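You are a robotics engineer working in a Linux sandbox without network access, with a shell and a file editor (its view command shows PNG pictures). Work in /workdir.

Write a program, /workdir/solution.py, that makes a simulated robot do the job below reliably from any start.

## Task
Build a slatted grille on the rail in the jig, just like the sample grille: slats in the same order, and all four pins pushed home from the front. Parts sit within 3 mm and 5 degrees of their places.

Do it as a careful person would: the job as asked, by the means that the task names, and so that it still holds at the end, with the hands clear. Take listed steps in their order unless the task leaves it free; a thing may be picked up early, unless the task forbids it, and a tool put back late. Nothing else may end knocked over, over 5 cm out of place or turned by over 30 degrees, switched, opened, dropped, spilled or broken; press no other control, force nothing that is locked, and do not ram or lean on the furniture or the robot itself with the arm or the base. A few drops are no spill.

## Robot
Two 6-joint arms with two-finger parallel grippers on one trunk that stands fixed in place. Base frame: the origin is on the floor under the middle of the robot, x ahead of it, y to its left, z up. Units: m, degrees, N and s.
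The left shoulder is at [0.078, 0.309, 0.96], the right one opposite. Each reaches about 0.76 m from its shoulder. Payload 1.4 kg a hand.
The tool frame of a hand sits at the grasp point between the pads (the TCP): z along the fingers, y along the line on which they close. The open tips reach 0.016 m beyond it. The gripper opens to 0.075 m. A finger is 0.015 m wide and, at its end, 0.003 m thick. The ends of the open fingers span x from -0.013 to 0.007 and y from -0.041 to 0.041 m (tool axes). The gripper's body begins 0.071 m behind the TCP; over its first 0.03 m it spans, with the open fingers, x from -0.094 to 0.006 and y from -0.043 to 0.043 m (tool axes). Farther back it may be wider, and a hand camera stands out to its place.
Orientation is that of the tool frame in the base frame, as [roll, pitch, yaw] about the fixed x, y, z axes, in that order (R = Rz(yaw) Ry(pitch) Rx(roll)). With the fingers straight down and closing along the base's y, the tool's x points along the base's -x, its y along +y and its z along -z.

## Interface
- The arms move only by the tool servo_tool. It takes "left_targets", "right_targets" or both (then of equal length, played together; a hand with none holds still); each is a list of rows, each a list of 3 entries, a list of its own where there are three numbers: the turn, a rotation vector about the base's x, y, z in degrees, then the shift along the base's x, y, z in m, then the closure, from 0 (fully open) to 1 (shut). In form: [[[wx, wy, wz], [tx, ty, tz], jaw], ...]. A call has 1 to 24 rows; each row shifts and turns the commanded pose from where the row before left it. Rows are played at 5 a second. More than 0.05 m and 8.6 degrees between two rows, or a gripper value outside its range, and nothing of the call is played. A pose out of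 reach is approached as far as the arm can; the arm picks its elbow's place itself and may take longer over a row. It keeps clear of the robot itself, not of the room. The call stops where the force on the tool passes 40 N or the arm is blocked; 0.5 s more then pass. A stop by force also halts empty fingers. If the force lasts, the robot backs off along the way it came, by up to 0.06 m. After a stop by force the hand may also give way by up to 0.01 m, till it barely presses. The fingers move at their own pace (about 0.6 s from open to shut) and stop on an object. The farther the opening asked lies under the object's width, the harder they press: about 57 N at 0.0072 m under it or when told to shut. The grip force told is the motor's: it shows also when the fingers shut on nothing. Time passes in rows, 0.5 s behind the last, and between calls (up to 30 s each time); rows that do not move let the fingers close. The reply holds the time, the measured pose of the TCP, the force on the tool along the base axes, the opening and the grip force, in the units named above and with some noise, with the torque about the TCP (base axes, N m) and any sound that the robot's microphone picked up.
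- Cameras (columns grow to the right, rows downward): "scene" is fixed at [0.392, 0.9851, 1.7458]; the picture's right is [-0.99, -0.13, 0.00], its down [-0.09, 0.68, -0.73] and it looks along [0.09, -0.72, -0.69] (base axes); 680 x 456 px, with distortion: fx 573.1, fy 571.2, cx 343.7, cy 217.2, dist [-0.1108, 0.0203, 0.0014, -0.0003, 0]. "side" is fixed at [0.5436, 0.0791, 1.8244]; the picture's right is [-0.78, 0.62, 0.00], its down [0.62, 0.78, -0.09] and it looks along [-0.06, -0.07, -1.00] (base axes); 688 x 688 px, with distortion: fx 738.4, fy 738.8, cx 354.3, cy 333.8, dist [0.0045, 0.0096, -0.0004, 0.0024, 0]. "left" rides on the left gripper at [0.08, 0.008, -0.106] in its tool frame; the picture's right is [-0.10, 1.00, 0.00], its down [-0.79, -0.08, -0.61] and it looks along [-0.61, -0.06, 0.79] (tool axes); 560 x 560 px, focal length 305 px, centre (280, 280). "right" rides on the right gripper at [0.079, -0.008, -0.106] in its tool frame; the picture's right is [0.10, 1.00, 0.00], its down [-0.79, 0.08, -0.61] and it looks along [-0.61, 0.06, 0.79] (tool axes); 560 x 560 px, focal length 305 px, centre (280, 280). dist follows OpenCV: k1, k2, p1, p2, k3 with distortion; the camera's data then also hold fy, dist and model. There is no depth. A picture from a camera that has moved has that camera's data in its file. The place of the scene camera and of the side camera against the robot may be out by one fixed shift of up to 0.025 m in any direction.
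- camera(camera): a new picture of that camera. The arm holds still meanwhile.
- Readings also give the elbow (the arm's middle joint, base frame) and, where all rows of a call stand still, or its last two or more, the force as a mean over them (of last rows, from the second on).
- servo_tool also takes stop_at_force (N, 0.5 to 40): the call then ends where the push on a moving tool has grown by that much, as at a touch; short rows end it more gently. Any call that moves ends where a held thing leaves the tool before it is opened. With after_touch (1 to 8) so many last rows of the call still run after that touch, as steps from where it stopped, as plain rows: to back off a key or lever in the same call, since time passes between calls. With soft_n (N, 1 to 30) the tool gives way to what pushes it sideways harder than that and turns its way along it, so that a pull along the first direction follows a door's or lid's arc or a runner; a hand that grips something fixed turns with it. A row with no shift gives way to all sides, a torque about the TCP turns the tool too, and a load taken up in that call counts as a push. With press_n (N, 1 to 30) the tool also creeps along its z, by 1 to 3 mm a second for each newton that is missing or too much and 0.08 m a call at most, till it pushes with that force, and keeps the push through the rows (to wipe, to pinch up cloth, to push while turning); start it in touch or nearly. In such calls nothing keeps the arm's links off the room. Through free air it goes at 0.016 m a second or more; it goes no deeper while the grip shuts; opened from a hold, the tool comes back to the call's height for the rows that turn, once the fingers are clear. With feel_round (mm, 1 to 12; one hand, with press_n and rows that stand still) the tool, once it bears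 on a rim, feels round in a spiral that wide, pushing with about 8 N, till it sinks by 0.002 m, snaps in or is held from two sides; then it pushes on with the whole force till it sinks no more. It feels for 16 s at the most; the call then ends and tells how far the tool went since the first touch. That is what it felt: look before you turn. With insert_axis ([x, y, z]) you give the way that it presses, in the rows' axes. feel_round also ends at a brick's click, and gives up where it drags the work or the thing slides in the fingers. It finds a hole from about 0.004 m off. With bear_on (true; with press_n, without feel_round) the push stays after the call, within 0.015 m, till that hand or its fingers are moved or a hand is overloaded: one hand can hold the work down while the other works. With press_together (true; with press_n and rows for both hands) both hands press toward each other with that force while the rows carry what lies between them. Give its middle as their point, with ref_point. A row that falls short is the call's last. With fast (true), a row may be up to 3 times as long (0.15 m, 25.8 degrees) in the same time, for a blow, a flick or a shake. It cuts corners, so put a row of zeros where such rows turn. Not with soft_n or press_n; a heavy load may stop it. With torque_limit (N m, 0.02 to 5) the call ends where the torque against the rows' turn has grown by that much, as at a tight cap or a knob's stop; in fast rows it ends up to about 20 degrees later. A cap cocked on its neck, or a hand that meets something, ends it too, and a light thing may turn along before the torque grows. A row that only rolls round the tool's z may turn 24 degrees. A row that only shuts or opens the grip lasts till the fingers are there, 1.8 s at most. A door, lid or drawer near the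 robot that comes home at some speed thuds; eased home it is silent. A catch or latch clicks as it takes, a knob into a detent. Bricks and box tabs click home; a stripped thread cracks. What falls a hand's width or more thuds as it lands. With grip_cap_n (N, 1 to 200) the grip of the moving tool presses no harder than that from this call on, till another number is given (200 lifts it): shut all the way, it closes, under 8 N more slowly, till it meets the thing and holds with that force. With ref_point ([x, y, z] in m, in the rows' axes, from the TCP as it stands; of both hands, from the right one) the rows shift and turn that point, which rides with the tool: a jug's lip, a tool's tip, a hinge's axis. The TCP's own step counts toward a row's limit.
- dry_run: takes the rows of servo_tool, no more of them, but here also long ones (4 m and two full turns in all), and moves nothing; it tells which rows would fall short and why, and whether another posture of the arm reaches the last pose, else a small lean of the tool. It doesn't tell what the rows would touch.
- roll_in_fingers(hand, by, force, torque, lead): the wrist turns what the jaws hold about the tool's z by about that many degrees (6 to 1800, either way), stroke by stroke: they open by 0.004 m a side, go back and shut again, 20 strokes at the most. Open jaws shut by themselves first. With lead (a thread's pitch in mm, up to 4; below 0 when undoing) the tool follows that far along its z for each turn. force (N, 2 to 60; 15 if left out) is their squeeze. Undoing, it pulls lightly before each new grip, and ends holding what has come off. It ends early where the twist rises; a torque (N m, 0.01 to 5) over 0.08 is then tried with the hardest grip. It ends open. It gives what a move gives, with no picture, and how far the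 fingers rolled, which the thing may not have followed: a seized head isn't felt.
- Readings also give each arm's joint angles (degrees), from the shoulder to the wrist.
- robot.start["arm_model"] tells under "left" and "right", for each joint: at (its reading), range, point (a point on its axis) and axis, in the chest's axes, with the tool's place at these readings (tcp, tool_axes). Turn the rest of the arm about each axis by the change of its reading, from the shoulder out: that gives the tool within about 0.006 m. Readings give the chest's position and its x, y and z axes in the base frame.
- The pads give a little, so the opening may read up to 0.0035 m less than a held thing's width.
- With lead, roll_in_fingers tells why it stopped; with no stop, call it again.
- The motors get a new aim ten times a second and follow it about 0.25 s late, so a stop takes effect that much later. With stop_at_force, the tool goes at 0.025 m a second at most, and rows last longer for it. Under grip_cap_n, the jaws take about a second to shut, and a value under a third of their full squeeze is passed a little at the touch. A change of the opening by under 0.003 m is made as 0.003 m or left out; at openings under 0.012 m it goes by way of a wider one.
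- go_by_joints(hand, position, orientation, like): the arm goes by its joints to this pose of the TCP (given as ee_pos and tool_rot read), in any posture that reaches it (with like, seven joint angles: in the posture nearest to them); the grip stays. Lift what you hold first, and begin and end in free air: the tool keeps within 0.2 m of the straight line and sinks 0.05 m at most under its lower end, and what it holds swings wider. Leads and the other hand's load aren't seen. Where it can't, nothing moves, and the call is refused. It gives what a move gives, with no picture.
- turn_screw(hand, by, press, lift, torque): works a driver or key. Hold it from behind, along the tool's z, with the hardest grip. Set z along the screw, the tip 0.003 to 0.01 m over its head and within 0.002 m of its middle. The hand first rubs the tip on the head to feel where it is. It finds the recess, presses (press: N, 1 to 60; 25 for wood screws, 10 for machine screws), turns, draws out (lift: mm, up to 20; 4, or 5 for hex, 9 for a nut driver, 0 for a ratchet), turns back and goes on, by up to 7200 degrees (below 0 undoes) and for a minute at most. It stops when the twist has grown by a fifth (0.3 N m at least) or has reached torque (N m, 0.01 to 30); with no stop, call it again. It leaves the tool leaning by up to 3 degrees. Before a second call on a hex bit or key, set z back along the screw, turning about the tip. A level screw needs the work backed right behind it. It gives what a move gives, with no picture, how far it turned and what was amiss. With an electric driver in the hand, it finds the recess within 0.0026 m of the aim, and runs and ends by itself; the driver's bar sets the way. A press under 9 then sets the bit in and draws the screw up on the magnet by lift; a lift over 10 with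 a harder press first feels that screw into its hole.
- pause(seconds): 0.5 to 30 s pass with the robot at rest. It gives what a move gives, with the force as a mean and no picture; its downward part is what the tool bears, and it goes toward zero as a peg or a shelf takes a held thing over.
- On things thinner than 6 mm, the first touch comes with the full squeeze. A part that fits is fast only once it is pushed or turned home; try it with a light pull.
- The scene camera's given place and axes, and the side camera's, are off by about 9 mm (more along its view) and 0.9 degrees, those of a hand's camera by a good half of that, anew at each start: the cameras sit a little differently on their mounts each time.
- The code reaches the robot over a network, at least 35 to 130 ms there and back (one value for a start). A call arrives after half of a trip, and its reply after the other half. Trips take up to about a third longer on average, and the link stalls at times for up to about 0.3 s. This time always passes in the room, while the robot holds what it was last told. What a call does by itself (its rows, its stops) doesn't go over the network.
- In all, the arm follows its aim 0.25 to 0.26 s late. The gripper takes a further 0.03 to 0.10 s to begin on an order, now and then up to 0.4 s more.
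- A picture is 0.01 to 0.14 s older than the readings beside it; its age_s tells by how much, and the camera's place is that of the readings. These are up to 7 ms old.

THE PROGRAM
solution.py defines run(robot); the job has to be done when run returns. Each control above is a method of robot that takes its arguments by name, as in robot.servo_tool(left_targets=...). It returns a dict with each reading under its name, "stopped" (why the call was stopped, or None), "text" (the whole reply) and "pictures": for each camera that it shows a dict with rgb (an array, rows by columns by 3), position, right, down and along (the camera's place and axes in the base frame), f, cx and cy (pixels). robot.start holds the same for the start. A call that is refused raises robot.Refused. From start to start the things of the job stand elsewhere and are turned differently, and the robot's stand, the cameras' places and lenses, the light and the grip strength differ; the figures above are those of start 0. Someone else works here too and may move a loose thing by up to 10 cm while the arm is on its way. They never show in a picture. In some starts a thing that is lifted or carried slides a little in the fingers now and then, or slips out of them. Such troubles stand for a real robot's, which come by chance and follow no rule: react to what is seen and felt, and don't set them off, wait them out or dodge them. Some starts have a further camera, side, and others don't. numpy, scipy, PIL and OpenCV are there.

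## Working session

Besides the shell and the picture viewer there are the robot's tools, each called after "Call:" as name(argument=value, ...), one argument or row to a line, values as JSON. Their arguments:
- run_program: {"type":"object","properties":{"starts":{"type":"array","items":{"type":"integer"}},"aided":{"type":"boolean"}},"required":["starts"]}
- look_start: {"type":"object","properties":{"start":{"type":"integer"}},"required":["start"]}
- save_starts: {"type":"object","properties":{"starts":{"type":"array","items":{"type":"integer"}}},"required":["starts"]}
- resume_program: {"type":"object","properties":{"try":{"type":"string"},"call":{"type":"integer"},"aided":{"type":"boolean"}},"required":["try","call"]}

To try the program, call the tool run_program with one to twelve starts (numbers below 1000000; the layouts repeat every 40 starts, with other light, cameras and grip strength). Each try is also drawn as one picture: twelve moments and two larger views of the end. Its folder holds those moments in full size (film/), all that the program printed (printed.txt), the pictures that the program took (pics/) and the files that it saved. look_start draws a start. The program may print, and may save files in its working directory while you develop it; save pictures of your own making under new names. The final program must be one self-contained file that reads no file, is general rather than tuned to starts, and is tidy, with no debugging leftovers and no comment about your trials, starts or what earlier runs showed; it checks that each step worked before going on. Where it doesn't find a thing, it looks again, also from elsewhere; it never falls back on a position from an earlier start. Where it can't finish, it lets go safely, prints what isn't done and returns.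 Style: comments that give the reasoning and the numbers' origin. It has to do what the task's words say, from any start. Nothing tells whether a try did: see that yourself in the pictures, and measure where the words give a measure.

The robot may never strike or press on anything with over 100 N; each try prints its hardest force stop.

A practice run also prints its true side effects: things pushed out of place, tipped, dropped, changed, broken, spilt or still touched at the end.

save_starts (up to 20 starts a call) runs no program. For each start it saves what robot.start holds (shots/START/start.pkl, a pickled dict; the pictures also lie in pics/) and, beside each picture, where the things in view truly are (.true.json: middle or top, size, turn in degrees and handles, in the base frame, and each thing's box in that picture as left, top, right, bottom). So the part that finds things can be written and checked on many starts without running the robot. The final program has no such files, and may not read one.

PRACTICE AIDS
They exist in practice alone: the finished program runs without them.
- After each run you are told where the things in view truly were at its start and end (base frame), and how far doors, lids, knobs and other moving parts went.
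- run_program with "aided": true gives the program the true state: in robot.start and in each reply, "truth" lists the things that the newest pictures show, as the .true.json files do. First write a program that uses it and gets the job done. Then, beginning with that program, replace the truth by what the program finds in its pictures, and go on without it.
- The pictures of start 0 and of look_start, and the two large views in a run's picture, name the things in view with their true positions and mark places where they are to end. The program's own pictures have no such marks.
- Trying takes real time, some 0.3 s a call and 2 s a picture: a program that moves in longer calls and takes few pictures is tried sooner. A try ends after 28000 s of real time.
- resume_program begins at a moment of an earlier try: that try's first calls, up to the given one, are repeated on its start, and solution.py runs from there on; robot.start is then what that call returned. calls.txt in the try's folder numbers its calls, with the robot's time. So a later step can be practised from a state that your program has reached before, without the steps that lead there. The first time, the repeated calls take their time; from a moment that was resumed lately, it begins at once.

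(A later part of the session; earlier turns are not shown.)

Call:
run_program(
  starts=[120,121,122,123,125,126,127,129,133,137,142,148],
)

```text
start 120: the program ran to its end; ended at 2053 s after 991 calls; force stops 0; side effects: none; picture: runs/030_start120/film.png
truly, at the start (base frame, m): grille stile middle [0.412, 0.041, 0.749], turned -8.0 degrees; grille stile middle [0.503, 0.041, 0.749], turned -9.0 degrees; white slat middle [0.405, -0.25, 0.754], turned -90.0 degrees; beech slat middle [0.405, 0.29, 0.758], turned -90.0 degrees; walnut slat middle [0.557, -0.25, 0.754], turned -90.0 degrees; beech slat middle [0.443, 0.29, 0.758], turned -90.0 degrees; white slat middle [0.443, -0.25, 0.754], turned -90.0 degrees; beech slat middle [0.481, 0.29, 0.758], turned -90.0 degrees; white slat middle [0.481, -0.25, 0.754], turned -90.0 degrees; beech slat middle [0.519, 0.29, 0.758], turned -90.0 degrees; walnut slat middle [0.595, -0.25, 0.754], turned -90.0 degrees; beech slat middle [0.557, 0.29, 0.758], turned -90.0 degrees; white slat middle [0.519, -0.25, 0.754], turned -90.0 degrees; top grille rail middle [0.731, -0.158, 0.756], turned -108.0 degrees; walnut pin middle [0.67, 0.358, 0.757], turned -90.0 degrees; walnut pin middle [0.67, 0.313, 0.757], turned -90.0 degrees
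truly, at the end (base frame, m): grille stile middle [0.595, 0.107, 0.909], turned -90.0 degrees; grille stile middle [0.595, -0.067, 0.909], turned 90.0 degrees; white slat middle [0.595, 0.021, 0.826], turned -90.0 degrees; beech slat middle [0.595, 0.021, 0.843], turned -90.0 degrees; walnut slat middle [0.595, 0.02, 0.859], turned 90.0 degrees; beech slat middle [0.595, 0.021, 0.876], turned -90.0 degrees; white slat middle [0.595, 0.021, 0.892], turned -90.0 degrees; beech slat middle [0.595, 0.021, 0.908], turned 90.0 degrees; white slat middle [0.595, 0.021, 0.925], turned 90.0 degrees; beech slat middle [0.595, 0.021, 0.941], turned -90.0 degrees; walnut slat middle [0.595, 0.021, 0.958], turned -90.0 degrees; beech slat middle [0.595, 0.021, 0.974], turned -90.0 degrees; white slat middle [0.595, 0.021, 0.991], turned 90.0 degrees; top grille rail middle [0.595, 0.02, 1.015], turned -90.0 degrees; walnut pin middle [0.589, 0.11, 0.809], turned 85.0 degrees; walnut pin middle [0.591, -0.069, 1.01], turned 82.0 degrees
The grille is built.

start 121: the program ran to its end; ended at 1925 s after 940 calls; force stops 0; side effects: none; picture: runs/030_start121/film.png
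truly, at the start (base frame, m): grille stile middle [0.372, 0.024, 0.749], turned -2.0 degrees; grille stile middle [0.458, -0.066, 0.749], turned -8.0 degrees; white slat middle [0.355, -0.3, 0.754], turned -90.0 degrees; beech slat middle [0.355, 0.24, 0.758], turned -90.0 degrees; walnut slat middle [0.507, -0.3, 0.754], turned -90.0 degrees; beech slat middle [0.393, 0.24, 0.758], turned -90.0 degrees; white slat middle [0.393, -0.3, 0.754], turned -90.0 degrees; beech slat middle [0.431, 0.24, 0.758], turned -90.0 degrees; white slat middle [0.431, -0.3, 0.754], turned -90.0 degrees; beech slat middle [0.469, 0.24, 0.758], turned -90.0 degrees; walnut slat middle [0.545, -0.3, 0.754], turned -90.0 degrees; beech slat middle [0.507, 0.24, 0.758], turned -90.0 degrees; white slat middle [0.469, -0.3, 0.754], turned -90.0 degrees; top grille rail middle [0.592, -0.309, 0.756], turned -92.0 degrees; walnut pin middle [0.62, 0.307, 0.757], turned -90.0 degrees; walnut pin middle [0.62, 0.262, 0.757], turned -90.0 degrees
truly, at the end (base frame, m): grille stile middle [0.545, 0.057, 0.909], turned -90.0 degrees; grille stile middle [0.546, -0.116, 0.909], turned 90.0 degrees; white slat middle [0.545, -0.029, 0.826], turned -90.0 degrees; beech slat middle [0.545, -0.03, 0.843], turned -90.0 degrees; walnut slat middle [0.545, -0.029, 0.859], turned 90.0 degrees; beech slat middle [0.545, -0.029, 0.876], turned -90.0 degrees; white slat middle [0.545, -0.03, 0.892], turned -90.0 degrees; beech slat middle [0.545, -0.03, 0.908], turned -90.0 degrees; white slat middle [0.545, -0.03, 0.925], turned 90.0 degrees; beech slat middle [0.545, -0.03, 0.941], turned -90.0 degrees; walnut slat middle [0.545, -0.03, 0.958], turned -90.0 degrees; beech slat middle [0.545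, -0.03, 0.974], turned -90.0 degrees; white slat middle [0.545, -0.03, 0.991], turned -90.0 degrees; top grille rail middle [0.545, -0.03, 1.015], turned -90.0 degrees; walnut pin middle [0.54, -0.118, 0.809], turned 87.0 degrees; walnut pin middle [0.54, 0.059, 0.809], turned 80.0 degrees
The grille is built.

start 122: the program ran to its end; ended at 197 s after 101 calls; force stops 0; side effects: none; picture: runs/030_start122/film.png
truly, at the start (base frame, m): grille stile middle [0.251, -0.079, 0.749], turned 10.0 degrees; grille stile middle [0.363, -0.015, 0.749], turned 6.0 degrees; white slat middle [0.255, -0.3, 0.754], turned -90.0 degrees; beech slat middle [0.255, 0.24, 0.758], turned -90.0 degrees; walnut slat middle [0.407, -0.3, 0.754], turned -90.0 degrees; beech slat middle [0.293, 0.24, 0.758], turned -90.0 degrees; white slat middle [0.293, -0.3, 0.754], turned -90.0 degrees; beech slat middle [0.331, 0.24, 0.758], turned -90.0 degrees; white slat middle [0.331, -0.3, 0.754], turned -90.0 degrees; beech slat middle [0.369, 0.24, 0.758], turned -90.0 degrees; walnut slat middle [0.445, -0.3, 0.754], turned -90.0 degrees; beech slat middle [0.407, 0.24, 0.758], turned -90.0 degrees; white slat middle [0.369, -0.3, 0.754], turned -90.0 degrees; top grille rail middle [0.629, -0.283, 0.756], turned -58.0 degrees; walnut pin middle [0.52, 0.307, 0.757], turned -90.0 degrees; walnut pin middle [0.52, 0.262, 0.757], turned -90.0 degrees
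truly, at the end (base frame, m): grille stile middle [0.445, 0.057, 0.909], turned -90.0 degrees; grille stile middle [0.444, -0.117, 0.909], turned 90.0 degrees; white slat middle [0.255, -0.3, 0.754], turned -90.0 degrees; beech slat middle [0.255, 0.24, 0.758], turned -90.0 degrees; walnut slat middle [0.407, -0.3, 0.754], turned -90.0 degrees; beech slat middle [0.293, 0.24, 0.758], turned -90.0 degrees; white slat middle [0.293, -0.3, 0.754], turned -90.0 degrees; beech slat middle [0.331, 0.24, 0.758], turned -90.0 degrees; white slat middle [0.331, -0.3, 0.754], turned -90.0 degrees; beech slat middle [0.369, 0.24, 0.758], turned -90.0 degrees; walnut slat middle [0.445, -0.3, 0.754], turned -90.0 degrees; beech slat middle [0.407, 0.24, 0.758], turned -90.0 degrees; white slat middle [0.369, -0.3, 0.754], turned -90.0 degrees; top grille rail middle [0.629, -0.283, 0.756], turned -58.0 degrees; walnut pin middle [0.52, 0.307, 0.757], turned -90.0 degrees; walnut pin middle [0.52, 0.262, 0.757], turned -90.0 degrees
Not finished: no way to pick up the white slat. Not built in: top rail, beech slat, beech slat, beech slat, beech slat, beech slat, white slat, white slat, white slat, white slat, walnut slat, walnut slat, pin, pin, pin, pin.

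start 123: the program ran to its end; ended at 403 s after 200 calls; force stops 0; side effects: none; picture: runs/030_start123/film.png
truly, at the start (base frame, m): grille stile middle [0.347, 0.115, 0.749], turned -10.0 degrees; grille stile middle [0.426, 0.104, 0.749], turned -8.0 degrees; white slat middle [0.355, -0.2, 0.754], turned -90.0 degrees; beech slat middle [0.355, 0.34, 0.758], turned -90.0 degrees; walnut slat middle [0.507, -0.2, 0.754], turned -90.0 degrees; beech slat middle [0.393, 0.34, 0.758], turned -90.0 degrees; white slat middle [0.393, -0.2, 0.754], turned -90.0 degrees; beech slat middle [0.431, 0.34, 0.758], turned -90.0 degrees; white slat middle [0.431, -0.2, 0.754], turned -90.0 degrees; beech slat middle [0.469, 0.34, 0.758], turned -90.0 degrees; walnut slat middle [0.545, -0.2, 0.754], turned -90.0 degrees; beech slat middle [0.507, 0.34, 0.758], turned -90.0 degrees; white slat middle [0.469, -0.2, 0.754], turned -90.0 degrees; top grille rail middle [0.721, -0.151, 0.756], turned -121.0 degrees; walnut pin middle [0.62, 0.408, 0.757], turned -90.0 degrees; walnut pin middle [0.62, 0.363, 0.757], turned -90.0 degrees
truly, at the end (base frame, m): grille stile middle [0.545, 0.157, 0.909], turned -91.0 degrees; grille stile middle [0.545, -0.017, 0.909], turned 91.0 degrees; white slat middle [0.545, 0.07, 0.826], turned -90.0 degrees; beech slat middle [0.545, 0.071, 0.843], turned -90.0 degrees; walnut slat middle [0.507, -0.2, 0.754], turned -90.0 degrees; beech slat middle [0.393, 0.34, 0.758], turned -90.0 degrees; white slat middle [0.393, -0.2, 0.754], turned -90.0 degrees; beech slat middle [0.431, 0.34, 0.758], turned -90.0 degrees; white slat middle [0.431, -0.2, 0.754], turned -90.0 degrees; beech slat middle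 [0.469, 0.34, 0.758], turned -90.0 degrees; walnut slat middle [0.545, -0.2, 0.754], turned -90.0 degrees; beech slat middle [0.507, 0.34, 0.758], turned -90.0 degrees; white slat middle [0.469, -0.2, 0.754], turned -90.0 degrees; top grille rail middle [0.721, -0.151, 0.756], turned -121.0 degrees; walnut pin middle [0.62, 0.408, 0.757], turned -90.0 degrees; walnut pin middle [0.62, 0.363, 0.757], turned -90.0 degrees
Not finished: no way to pick up the walnut slat. Not built in: top rail, beech slat, beech slat, beech slat, beech slat, white slat, white slat, white slat, walnut slat, walnut slat, pin, pin, pin, pin.

start 125: the program ran to its end; ended at 2187 s after 1051 calls; force stops 0; side effects: none; picture: runs/030_start125/film.png
truly, at the start (base frame, m): grille stile middle [0.393, 0.049, 0.749], turned 1.0 degrees; grille stile middle [0.489, 0.045, 0.749], turned -16.0 degrees; white slat middle [0.405, -0.25, 0.754], turned -90.0 degrees; beech slat middle [0.405, 0.29, 0.758], turned -90.0 degrees; walnut slat middle [0.557, -0.25, 0.754], turned -90.0 degrees; beech slat middle [0.443, 0.29, 0.758], turned -90.0 degrees; white slat middle [0.443, -0.25, 0.754], turned -90.0 degrees; beech slat middle [0.481, 0.29, 0.758], turned -90.0 degrees; white slat middle [0.481, -0.25, 0.754], turned -90.0 degrees; beech slat middle [0.519, 0.29, 0.758], turned -90.0 degrees; walnut slat middle [0.595, -0.25, 0.754], turned -90.0 degrees; beech slat middle [0.557, 0.29, 0.758], turned -90.0 degrees; white slat middle [0.519, -0.25, 0.754], turned -90.0 degrees; top grille rail middle [0.785, -0.132, 0.756], turned 87.0 degrees; walnut pin middle [0.67, 0.358, 0.757], turned -90.0 degrees; walnut pin middle [0.67, 0.313, 0.757], turned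 -90.0 degrees
truly, at the end (base frame, m): grille stile middle [0.595, 0.107, 0.909], turned -90.0 degrees; grille stile middle [0.595, -0.067, 0.909], turned 90.0 degrees; white slat middle [0.595, 0.019, 0.826], turned -90.0 degrees; beech slat middle [0.595, 0.02, 0.843], turned -90.0 degrees; walnut slat middle [0.595, 0.019, 0.859], turned 90.0 degrees; beech slat middle [0.595, 0.02, 0.876], turned -90.0 degrees; white slat middle [0.595, 0.02, 0.892], turned -90.0 degrees; beech slat middle [0.595, 0.02, 0.908], turned 90.0 degrees; white slat middle [0.595, 0.019, 0.925], turned 90.0 degrees; beech slat middle [0.595, 0.02, 0.941], turned -90.0 degrees; walnut slat middle [0.595, 0.02, 0.958], turned -90.0 degrees; beech slat middle [0.595, 0.02, 0.974], turned -90.0 degrees; white slat middle [0.594, 0.02, 0.991], turned 90.0 degrees; top grille rail middle [0.595, 0.02, 1.015], turned 90.0 degrees; walnut pin middle [0.57, -0.063, 0.785], turned -70.0 degrees; walnut pin middle [0.589, 0.109, 1.01], turned 79.0 degrees
Not finished: no way to pick up the pin. Not built in: pin.

start 126: the program ran to its end; ended at 755 s after 340 calls; force stops 0; side effects: none; picture: runs/030_start126/film.png
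truly, at the start (base frame, m): grille stile middle [0.361, 0.119, 0.749], turned -7.0 degrees; grille stile middle [0.441, 0.059, 0.749], turned 10.0 degrees; white slat middle [0.355, -0.2, 0.754], turned -90.0 degrees; beech slat middle [0.355, 0.34, 0.758], turned -90.0 degrees; walnut slat middle [0.507, -0.2, 0.754], turned -90.0 degrees; beech slat middle [0.393, 0.34, 0.758], turned -90.0 degrees; white slat middle [0.393, -0.2, 0.754], turned -90.0 degrees; beech slat middle [0.431, 0.34, 0.758], turned -90.0 degrees; white slat middle [0.431, -0.2, 0.754], turned -90.0 degrees; beech slat middle [0.469, 0.34, 0.758], turned -90.0 degrees; walnut slat middle [0.545, -0.2, 0.754], turned -90.0 degrees; beech slat middle [0.507, 0.34, 0.758], turned -90.0 degrees; white slat middle [0.469, -0.2, 0.754], turned -90.0 degrees; top grille rail middle [0.68, -0.064, 0.756], turned -99.0 degrees; walnut pin middle [0.62, 0.408, 0.757], turned -90.0 degrees; walnut pin middle [0.62, 0.363, 0.757], turned -90.0 degrees
truly, at the end (base frame, m): grille stile middle [0.679, 0.092, 0.749], turned -10.0 degrees; grille stile middle [0.545, -0.017, 0.909], turned 92.0 degrees; white slat middle [0.544, 0.07, 0.826], turned 91.0 degrees; beech slat middle [0.453, 0.038, 0.743], turned -79.0 degrees; walnut slat middle [0.507, -0.2, 0.754], turned -90.0 degrees; beech slat middle [0.393, 0.34, 0.758], turned -90.0 degrees; white slat middle [0.393, -0.2, 0.754], turned -90.0 degrees; beech slat middle [0.431, 0.34, 0.758], turned -90.0 degrees; white slat middle [0.431, -0.2, 0.754], turned -90.0 degrees; beech slat middle [0.469, 0.34, 0.758], turned -90.0 degrees; walnut slat middle [0.545, -0.2, 0.754], turned -90.0 degrees; beech slat middle [0.507, 0.34, 0.758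], turned -90.0 degrees; white slat middle [0.469, -0.2, 0.754], turned -90.0 degrees; top grille rail middle [0.684, -0.064, 0.756], turned -101.0 degrees; walnut pin middle [0.62, 0.408, 0.757], turned -90.0 degrees; walnut pin middle [0.62, 0.363, 0.757], turned -90.0 degrees
Not finished: no way to pick up the walnut slat. Not built in: top rail, beech slat, beech slat, beech slat, beech slat, white slat, white slat, white slat, walnut slat, walnut slat, pin, pin, pin, pin.

start 127: the program ran to its end; ended at 1827 s after 869 calls; force stops 0; side effects: none; picture: runs/030_start127/film.png
truly, at the start (base frame, m): grille stile middle [0.252, -0.034, 0.749], turned -8.0 degrees; grille stile middle [0.364, -0.017, 0.749], turned -6.0 degrees; white slat middle [0.255, -0.3, 0.754], turned -90.0 degrees; beech slat middle [0.255, 0.24, 0.758], turned -90.0 degrees; walnut slat middle [0.407, -0.3, 0.754], turned -90.0 degrees; beech slat middle [0.293, 0.24, 0.758], turned -90.0 degrees; white slat middle [0.293, -0.3, 0.754], turned -90.0 degrees; beech slat middle [0.331, 0.24, 0.758], turned -90.0 degrees; white slat middle [0.331, -0.3, 0.754], turned -90.0 degrees; beech slat middle [0.369, 0.24, 0.758], turned -90.0 degrees; walnut slat middle [0.445, -0.3, 0.754], turned -90.0 degrees; beech slat middle [0.407, 0.24, 0.758], turned -90.0 degrees; white slat middle [0.369, -0.3, 0.754], turned -90.0 degrees; top grille rail middle [0.6, -0.213, 0.756], turned -94.0 degrees; walnut pin middle [0.52, 0.307, 0.757], turned -90.0 degrees; walnut pin middle [0.52, 0.262, 0.757], turned -90.0 degrees
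truly, at the end (base frame, m): grille stile middle [0.445, 0.056, 0.909], turned -90.0 degrees; grille stile middle [0.446, -0.117, 0.909], turned 90.0 degrees; white slat middle [0.445, -0.031, 0.826], turned -90.0 degrees; beech slat middle [0.445, -0.031, 0.843], turned 90.0 degrees; walnut slat middle [0.445, -0.031, 0.859], turned 90.0 degrees; beech slat middle [0.446, -0.031, 0.876], turned 90.0 degrees; white slat middle [0.446, -0.031, 0.892], turned -90.0 degrees; beech slat middle [0.446, -0.031, 0.908], turned -90.0 degrees; white slat middle [0.446, -0.031, 0.925], turned -90.0 degrees; beech slat middle [0.446, -0.031, 0.941], turned 90.0 degrees; walnut slat middle [0.446, -0.031, 0.958], turned -90.0 degrees; beech slat middle [0.445, -0.031, 0.974], turned -90.0 degrees; white slat middle [0.445, -0.031, 0.991], turned -90.0 degrees; top grille rail middle [0.445, -0.031, 1.015], turned -90.0 degrees; walnut pin middle [0.441, -0.12, 1.01], turned 101.0 degrees; walnut pin middle [0.441, -0.12, 0.809], turned 90.0 degrees
The grille is built.

start 129: the program ran to its end; ended at 1584 s after 629 calls; force stops 0; side effects: sd slat2 is still touched; picture: runs/030_start129/film.png
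truly, at the start (base frame, m): grille stile middle [0.356, 0.007, 0.749], turned 6.0 degrees; grille stile middle [0.437, 0.066, 0.749], turned 15.0 degrees; white slat middle [0.355, -0.25, 0.754], turned -90.0 degrees; beech slat middle [0.355, 0.29, 0.758], turned -90.0 degrees; walnut slat middle [0.507, -0.25, 0.754], turned -90.0 degrees; beech slat middle [0.393, 0.29, 0.758], turned -90.0 degrees; white slat middle [0.393, -0.25, 0.754], turned -90.0 degrees; beech slat middle [0.431, 0.29, 0.758], turned -90.0 degrees; white slat middle [0.431, -0.25, 0.754], turned -90.0 degrees; beech slat middle [0.469, 0.29, 0.758], turned -90.0 degrees; walnut slat middle [0.545, -0.25, 0.754], turned -90.0 degrees; beech slat middle [0.507, 0.29, 0.758], turned -90.0 degrees; white slat middle [0.469, -0.25, 0.754], turned -90.0 degrees; top grille rail middle [0.682, -0.178, 0.756], turned 68.0 degrees; walnut pin middle [0.62, 0.358, 0.757], turned -90.0 degrees; walnut pin middle [0.62, 0.313, 0.757], turned -90.0 degrees
truly, at the end (base frame, m): grille stile middle [0.422, 0.098, 0.77], turned -91.0 degrees; grille stile middle [0.445, -0.249, 0.77], turned 81.0 degrees; white slat middle [0.476, 0.003, 0.743], turned -74.0 degrees; beech slat middle [0.42, -0.007, 0.743], turned -63.0 degrees; walnut slat middle [0.316, 0.366, 1.061], turned -168.0 degrees; beech slat middle [0.393, 0.29, 0.758], turned -90.0 degrees; white slat middle [0.392, -0.251, 0.755], turned -90.0 degrees; beech slat middle [0.431, 0.29, 0.758], turned -90.0 degrees; white slat middle [0.429, -0.25, 0.755], turned -90.0 degrees; beech slat middle [0.469, 0.29, 0.758], turned -90.0 degrees; walnut slat middle [0.544, -0.249, 0.755], turned -90.0 degrees; beech slat middle [0.507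, 0.29, 0.758], turned -90.0 degrees; white slat middle [0.468, -0.255, 0.755], turned -90.0 degrees; top grille rail middle [0.682, -0.178, 0.756], turned 68.0 degrees; walnut pin middle [0.62, 0.358, 0.757], turned -90.0 degrees; walnut pin middle [0.62, 0.313, 0.757], turned -90.0 degrees
Not finished: no way to pick up the walnut slat. Not built in: top rail, beech slat, beech slat, beech slat, beech slat, white slat, white slat, white slat, walnut slat, walnut slat, pin, pin, pin, pin.

start 133: the program ran to its end; ended at 2035 s after 1020 calls; force stops 0; side effects: none; picture: runs/030_start133/film.png
truly, at the start (base frame, m): grille stile middle [0.399, 0.115, 0.749], turned -1.0 degrees; grille stile middle [0.484, 0.092, 0.749], turned -2.0 degrees; white slat middle [0.405, -0.2, 0.754], turned -90.0 degrees; beech slat middle [0.405, 0.34, 0.758], turned -90.0 degrees; walnut slat middle [0.557, -0.2, 0.754], turned -90.0 degrees; beech slat middle [0.443, 0.34, 0.758], turned -90.0 degrees; white slat middle [0.443, -0.2, 0.754], turned -90.0 degrees; beech slat middle [0.481, 0.34, 0.758], turned -90.0 degrees; white slat middle [0.481, -0.2, 0.754], turned -90.0 degrees; beech slat middle [0.519, 0.34, 0.758], turned -90.0 degrees; walnut slat middle [0.595, -0.2, 0.754], turned -90.0 degrees; beech slat middle [0.557, 0.34, 0.758], turned -90.0 degrees; white slat middle [0.519, -0.2, 0.754], turned -90.0 degrees; top grille rail middle [0.687, -0.199, 0.756], turned 96.0 degrees; walnut pin middle [0.67, 0.407, 0.757], turned -90.0 degrees; walnut pin middle [0.67, 0.362, 0.757], turned -90.0 degrees
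truly, at the end (base frame, m): grille stile middle [0.595, 0.157, 0.909], turned -90.0 degrees; grille stile middle [0.596, -0.017, 0.909], turned 90.0 degrees; white slat middle [0.595, 0.069, 0.826], turned -90.0 degrees; beech slat middle [0.595, 0.07, 0.843], turned -90.0 degrees; walnut slat middle [0.595, 0.069, 0.859], turned 90.0 degrees; beech slat middle [0.595, 0.07, 0.876], turned 90.0 degrees; white slat middle [0.595, 0.07, 0.892], turned -90.0 degrees; beech slat middle [0.595, 0.07, 0.908], turned -90.0 degrees; white slat middle [0.595, 0.069, 0.925], turned 90.0 degrees; beech slat middle [0.595, 0.069, 0.941], turned -90.0 degrees; walnut slat middle [0.595, 0.069, 0.958], turned -90.0 degrees; beech slat middle [0.595, 0.069, 0.974], turned -90.0 degrees; white slat middle [0.596, 0.069, 0.991], turned 90.0 degrees; top grille rail middle [0.595, 0.07, 1.015], turned 90.0 degrees; walnut pin middle [0.591, -0.019, 0.809], turned 90.0 degrees; walnut pin middle [0.591, -0.02, 1.01], turned -79.0 degrees
The grille is built.

start 137: the program ran to its end; ended at 234 s after 108 calls; force stops 0; side effects: none; picture: runs/030_start137/film.png
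truly, at the start (base frame, m): grille stile middle [0.304, 0.042, 0.749], turned -12.0 degrees; grille stile middle [0.415, -0.002, 0.749], turned -1.0 degrees; white slat middle [0.305, -0.25, 0.754], turned -90.0 degrees; beech slat middle [0.305, 0.29, 0.758], turned -90.0 degrees; walnut slat middle [0.457, -0.25, 0.754], turned -90.0 degrees; beech slat middle [0.343, 0.29, 0.758], turned -90.0 degrees; white slat middle [0.343, -0.25, 0.754], turned -90.0 degrees; beech slat middle [0.381, 0.29, 0.758], turned -90.0 degrees; white slat middle [0.381, -0.25, 0.754], turned -90.0 degrees; beech slat middle [0.419, 0.29, 0.758], turned -90.0 degrees; walnut slat middle [0.495, -0.25, 0.754], turned -90.0 degrees; beech slat middle [0.457, 0.29, 0.758], turned -90.0 degrees; white slat middle [0.419, -0.25, 0.754], turned -90.0 degrees; top grille rail middle [0.709, -0.12, 0.756], turned -62.0 degrees; walnut pin middle [0.57, 0.358, 0.757], turned -90.0 degrees; walnut pin middle [0.57, 0.313, 0.757], turned -90.0 degrees
truly, at the end (base frame, m): grille stile middle [0.495, 0.108, 0.909], turned -91.0 degrees; grille stile middle [0.494, -0.066, 0.909], turned 90.0 degrees; white slat middle [0.305, -0.25, 0.754], turned -90.0 degrees; beech slat middle [0.305, 0.29, 0.758], turned -90.0 degrees; walnut slat middle [0.457, -0.25, 0.754], turned -90.0 degrees; beech slat middle [0.343, 0.29, 0.758], turned -90.0 degrees; white slat middle [0.343, -0.25, 0.754], turned -90.0 degrees; beech slat middle [0.381, 0.29, 0.758], turned -90.0 degrees; white slat middle [0.381, -0.25, 0.754], turned -90.0 degrees; beech slat middle [0.419, 0.29, 0.758], turned -90.0 degrees; walnut slat middle [0.495, -0.25, 0.754], turned -90.0 degrees; beech slat middle [0.457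, 0.29, 0.758], turned -90.0 degrees; white slat middle [0.419, -0.25, 0.754], turned -90.0 degrees; top grille rail middle [0.709, -0.12, 0.756], turned -62.0 degrees; walnut pin middle [0.57, 0.358, 0.757], turned -90.0 degrees; walnut pin middle [0.57, 0.313, 0.757], turned -90.0 degrees
Not finished: no way to pick up the white slat. Not built in: top rail, beech slat, beech slat, beech slat, beech slat, beech slat, white slat, white slat, white slat, white slat, walnut slat, walnut slat, pin, pin, pin, pin.

start 142: the program ran to its end; ended at 1851 s after 917 calls; force stops 0; side effects: none; picture: runs/030_start142/film.png
truly, at the start (base frame, m): grille stile middle [0.312, 0.069, 0.749], turned -7.0 degrees; grille stile middle [0.399, 0.162, 0.749], turned -9.0 degrees; white slat middle [0.305, -0.15, 0.754], turned -90.0 degrees; beech slat middle [0.305, 0.39, 0.758], turned -90.0 degrees; walnut slat middle [0.457, -0.15, 0.754], turned -90.0 degrees; beech slat middle [0.343, 0.39, 0.758], turned -90.0 degrees; white slat middle [0.343, -0.15, 0.754], turned -90.0 degrees; beech slat middle [0.381, 0.39, 0.758], turned -90.0 degrees; white slat middle [0.381, -0.15, 0.754], turned -90.0 degrees; beech slat middle [0.419, 0.39, 0.758], turned -90.0 degrees; walnut slat middle [0.495, -0.15, 0.754], turned -90.0 degrees; beech slat middle [0.457, 0.39, 0.758], turned -90.0 degrees; white slat middle [0.419, -0.15, 0.754], turned -90.0 degrees; top grille rail middle [0.647, 0.006, 0.756], turned -51.0 degrees; walnut pin middle [0.57, 0.457, 0.757], turned -90.0 degrees; walnut pin middle [0.57, 0.412, 0.757], turned -90.0 degrees
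truly, at the end (base frame, m): grille stile middle [0.495, 0.207, 0.909], turned -90.0 degrees; grille stile middle [0.496, 0.033, 0.909], turned 90.0 degrees; white slat middle [0.495, 0.12, 0.826], turned -90.0 degrees; beech slat middle [0.495, 0.12, 0.843], turned -90.0 degrees; walnut slat middle [0.495, 0.12, 0.859], turned -90.0 degrees; beech slat middle [0.495, 0.121, 0.876], turned 90.0 degrees; white slat middle [0.495, 0.121, 0.892], turned -90.0 degrees; beech slat middle [0.495, 0.12, 0.908], turned -90.0 degrees; white slat middle [0.496, 0.121, 0.925], turned -90.0 degrees; beech slat middle [0.496, 0.12, 0.941], turned -90.0 degrees; walnut slat middle [0.496, 0.121, 0.958], turned -90.0 degrees; beech slat middle [0.496, 0.12, 0.974], turned -90.0 degrees; white slat middle [0.495, 0.12, 0.991], turned 90.0 degrees; top grille rail middle [0.496, 0.12, 1.015], turned -90.0 degrees; walnut pin middle [0.49, 0.031, 0.809], turned -82.0 degrees; walnut pin middle [0.49, 0.209, 0.809], turned -96.0 degrees
The grille is built.

start 148: the program ran to its end; ended at 546 s after 255 calls; force stops 0; side effects: none; picture: runs/030_start148/film.png
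truly, at the start (base frame, m): grille stile middle [0.409, 0.054, 0.749], turned 7.0 degrees; grille stile middle [0.519, 0.081, 0.749], turned -2.0 degrees; white slat middle [0.405, -0.2, 0.754], turned -90.0 degrees; beech slat middle [0.376, 0.347, 0.743], turned -90.0 degrees; walnut slat middle [0.557, -0.2, 0.754], turned -90.0 degrees; beech slat middle [0.443, 0.34, 0.758], turned -90.0 degrees; white slat middle [0.443, -0.2, 0.754], turned -90.0 degrees; beech slat middle [0.481, 0.34, 0.758], turned -90.0 degrees; white slat middle [0.481, -0.2, 0.754], turned -90.0 degrees; beech slat middle [0.519, 0.34, 0.758], turned -90.0 degrees; walnut slat middle [0.595, -0.2, 0.754], turned -90.0 degrees; beech slat middle [0.557, 0.34, 0.758], turned -90.0 degrees; white slat middle [0.519, -0.2, 0.754], turned -90.0 degrees; top grille rail middle [0.725, -0.175, 0.756], turned -103.0 degrees; walnut pin middle [0.67, 0.408, 0.757], turned -90.0 degrees; walnut pin middle [0.67, 0.363, 0.757], turned -90.0 degrees
truly, at the end (base frame, m): grille stile middle [0.595, 0.157, 0.909], turned -92.0 degrees; grille stile middle [0.595, -0.017, 0.909], turned 91.0 degrees; white slat middle [0.595, 0.07, 0.826], turned -90.0 degrees; beech slat middle [0.595, 0.071, 0.843], turned -90.0 degrees; walnut slat middle [0.557, -0.2, 0.754], turned -90.0 degrees; beech slat middle [0.443, 0.34, 0.758], turned -90.0 degrees; white slat middle [0.443, -0.2, 0.754], turned -90.0 degrees; beech slat middle [0.481, 0.34, 0.758], turned -90.0 degrees; white slat middle [0.481, -0.2, 0.754], turned -90.0 degrees; beech slat middle [0.519, 0.34, 0.758], turned -90.0 degrees; walnut slat middle [0.595, -0.2, 0.754], turned -90.0 degrees; beech slat middle [0.557, 0.34, 0.758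], turned -90.0 degrees; white slat middle [0.519, -0.2, 0.754], turned -90.0 degrees; top grille rail middle [0.725, -0.175, 0.756], turned -103.0 degrees; walnut pin middle [0.67, 0.408, 0.757], turned -90.0 degrees; walnut pin middle [0.67, 0.363, 0.757], turned -90.0 degrees
Not finished: no way to pick up the walnut slat. Not built in: top rail, beech slat, beech slat, beech slat, beech slat, white slat, white slat, white slat, walnut slat, walnut slat, pin, pin, pin, pin.
```

```bash
cd /workdir && ./sm 030 && wc -l src/*.py
```

```text
030_start120 st:2 st:3 wh:1,1 be:5,5 wa:1,1 be:1,1 wh:1,1 be:2,2 wh:2,1 be:1,2 wa:1,1 be:2,2 wh:3,1 to:4,3 pi:P pi:P pi:1,P,P pi:8,P,P,P,P pi:P pi:P pi: pi: | [991] real 2489 cpu 285 MB 267 began 01:14
030_start121 st:2 st:3 wh:1,1 be:1,2 wa:9,1 be:1,1 wh:4,1 be:1,1 wh:1,1 be:1,1 <559 walnut slat didn't go in persist>add>set_slat>seek> wa:24,6,1 be:1,1 wh:6,1 to:2,1 pi:P pi:P pi:1,P pi:5,P pi: pi: pi: pi: | [940] real 2422 cpu 281 MB 261 began 01:14
030_start122 st:1 st:1 <99 no way to pick up white slat bring>fetch>take_up>draw_near> <99 no way to pick up white slat bring>fetch>take_up>draw_near> <99 no way to pick up white slat bring>fetch>take_up>draw_near> <99 no way to pick up white slat bring>fetch>take_up>draw_near> <99 no way to pick up white slat bring>fetch>take_up>draw_near> <99 no way to pick up white slat bring>fetch>take_up>draw_near> <99 no way to pick up white slat bring>fetch>take_up>draw_near> <99 no way to pick up white slat bring>fetch>take_up>draw_near> | [101] real 276 cpu 41 MB 272 began 01:14
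030_start123 st:2 st:4 wh:1,1 be:1,1 <197 no way to pick up walnut slat bring>fetch>take_up>draw_near> <197 no way to pick up walnut slat bring>fetch>take_up>draw_near> <197 no way to pick up walnut slat bring>fetch>take_up>draw_near> <197 no way to pick up walnut slat bring>fetch>take_up>draw_near> <197 no way to pick up walnut slat bring>fetch>take_up>draw_near> <197 no way to pick up walnut slat bring>fetch>take_up>draw_near> <197 no way to pick up walnut slat bring>fetch>take_up>draw_near> <197 no way to pick up walnut slat bring>fetch>take_up>draw_near> | [200] real 534 cpu 75 MB 271 began 01:14
030_start125 st:1 st:1 wh:1,1 be:1,1 wa:1,1 be:1,1 wh:1,1 be:1,1 wh:1,1 be:1,1 wa:1,1 be:1,2 wh:1,1 <625 no way to pick up top rail bring>fetch>take_up>draw_near> <678 top rail stays out of reach set_rail>bring>fetch>take_up> to:D,D,D,D,9,17 pi:P pi:P pi:1,P,P <991 pin LOST leave>see_home>proud>lose> <1049 no way to pick up pin bring>fetch>take_up>draw_near> <1049 no way to pick up pin bring>fetch>take_up>draw_near> <1049 no way to pick up pin bring>fetch>take_up>draw_near> <1049 no way to pick up pin bring>fetch>take_up>draw_near> <1049 no way to pick up pin bring>fetch>take_up>draw_near> <1049 no way to pick up pin bring>fetch>take_up>draw_near> <1049 no way to pick up pin bring>fetch>take_up>draw_near> | [1051] real 2604 cpu 320 MB 273 began 01:14
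030_start126 <56 stile LOST take_up>pick>hover_over>lose> st:1 st:1 <158 white slat came out with hand persist>add>set_slat>leave> wh:1,1,1,1 <235 beech slat came out with hand persist>add>set_slat>leave> <264 beech slat came out with hand persist>add>set_slat>leave> be:1,1,1,1,1,1,P,P <338 no way to pick up walnut slat bring>fetch>take_up>draw_near> <338 no way to pick up walnut slat bring>fetch>take_up>draw_near> <338 no way to pick up walnut slat bring>fetch>take_up>draw_near> <338 no way to pick up walnut slat bring>fetch>take_up>draw_near> <338 no way to pick up walnut slat bring>fetch>take_up>draw_near> <338 no way to pick up walnut slat bring>fetch>take_up>draw_near> <338 no way to pick up walnut slat bring>fetch>take_up>draw_near> <338 no way to pick up walnut slat bring>fetch>take_up>draw_near> | [340] real 888 cpu 178 MB 280 began 01:14
030_start127 st:2 st:1 wh:1,1 be:1,1 wa:1,1 be:1,1 wh:1,1 be:1,1 wh:1,1 be:1,1 wa:1,1 be:1,1 wh:1,1 to:4,9 pi:P pi:P pi:4,P pi:4,P pi: pi: pi: pi: | [869] real 2362 cpu 300 MB 272 began 01:14
030_start129 st:1 st:6 <171 left arm was stopped on its way leave>see_home>push>travel> <175 left arm was stopped on its way see_home>proud>view>travel> wh:1,1,P,P,P,P be:1,1,S,S <301 walnut slat came out with hand persist>add>set_slat>leave> <355 out of left arm's reach leave>let_go>glide>slide> <362 walnut slat LOST add>see_home>proud>lose> <494 walnut slat LOST add>see_home>proud>lose> <593 walnut slat LOST fetch>take_up>pick>lose> <627 no way to pick up walnut slat bring>fetch>take_up>draw_near> <627 no way to pick up walnut slat bring>fetch>take_up>draw_near> <627 no way to pick up walnut slat bring>fetch>take_up>draw_near> | [629] real 2052 cpu 543 MB 342 began 01:14
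030_start133 st:2 st:1 <153 white slat sticks persist>add>set_slat>sink> <186 white slat sticks persist>add>set_slat>sink> wh:1,1,S,S,1,1,S,S,1,1 be:2,1 wa:1,1 be:1,1 wh:1,1 be:1,1 wh:1,1 be:1,6 wa:1,1 be:1,1 wh:1,1 <713 right hand met something fetch>take_up>pick>reach> <755 top rail came out with hand persist>add>set_rail>leave> to:1,1,2,3 pi:P pi:P pi:1,P pi:4,P pi: pi: pi: pi: | [1020] real 2510 cpu 278 MB 273 began 01:14
030_start137 st:3 <76 stile LOST take_up>pick>hover_over>lose> st:1 <105 no way to pick up white slat bring>fetch>take_up>draw_near> <105 no way to pick up white slat bring>fetch>take_up>draw_near> <105 no way to pick up white slat bring>fetch>take_up>draw_near> <105 no way to pick up white slat bring>fetch>take_up>draw_near> <105 no way to pick up white slat bring>fetch>take_up>draw_near> <105 no way to pick up white slat bring>fetch>take_up>draw_near> <105 no way to pick up white slat bring>fetch>take_up>draw_near> <105 no way to pick up white slat bring>fetch>take_up>draw_near> | [108] real 309 cpu 47 MB 272 began 01:14
030_start142 st:3 <91 stile LOST bring>travel>play>lose> st:2 wh:2,5 <174 right arm was stopped on its way hover_over>make_way>park>travel> be:1,1 wa:1,1 be:1,1 wh:1,1 be:1,1 wh:3,1 be:2,1 wa:6,1 be:2,1 wh:1,1 <676 top rail LOST hand_over>travel>play>lose> to:D,6,1 pi:P pi:P pi:1,P pi:1,P pi: pi: pi: pi: | [917] real 2259 cpu 288 MB 284 began 01:14
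030_start148 <50 jig, racks, pin block and sample were not all found persist>find_fixtures> st:1 st:4 wh:2,5 be:1,1 <253 no way to pick up walnut slat bring>fetch>take_up>draw_near> <253 no way to pick up walnut slat bring>fetch>take_up>draw_near> <253 no way to pick up walnut slat bring>fetch>take_up>draw_near> <253 no way to pick up walnut slat bring>fetch>take_up>draw_near> <253 no way to pick up walnut slat bring>fetch>take_up>draw_near> <253 no way to pick up walnut slat bring>fetch>take_up>draw_near> <253 no way to pick up walnut slat bring>fetch>take_up>draw_near> <253 no way to pick up walnut slat bring>fetch>take_up>draw_near> | [255] real 624 cpu 86 MB 280 began 01:14
    15 src/00_head.py
   101 src/10_geom.py
    97 src/20_shape.py
   111 src/25_parts.py
   246 src/30_arm.py
   210 src/40_vision.py
   225 src/50_belief.py
   159 src/55_find.py
   108 src/60_space.py
   314 src/70_cell.py
   181 src/75_survey.py
   431 src/80_grasp.py
   409 src/85_build.py
  2607 total
```

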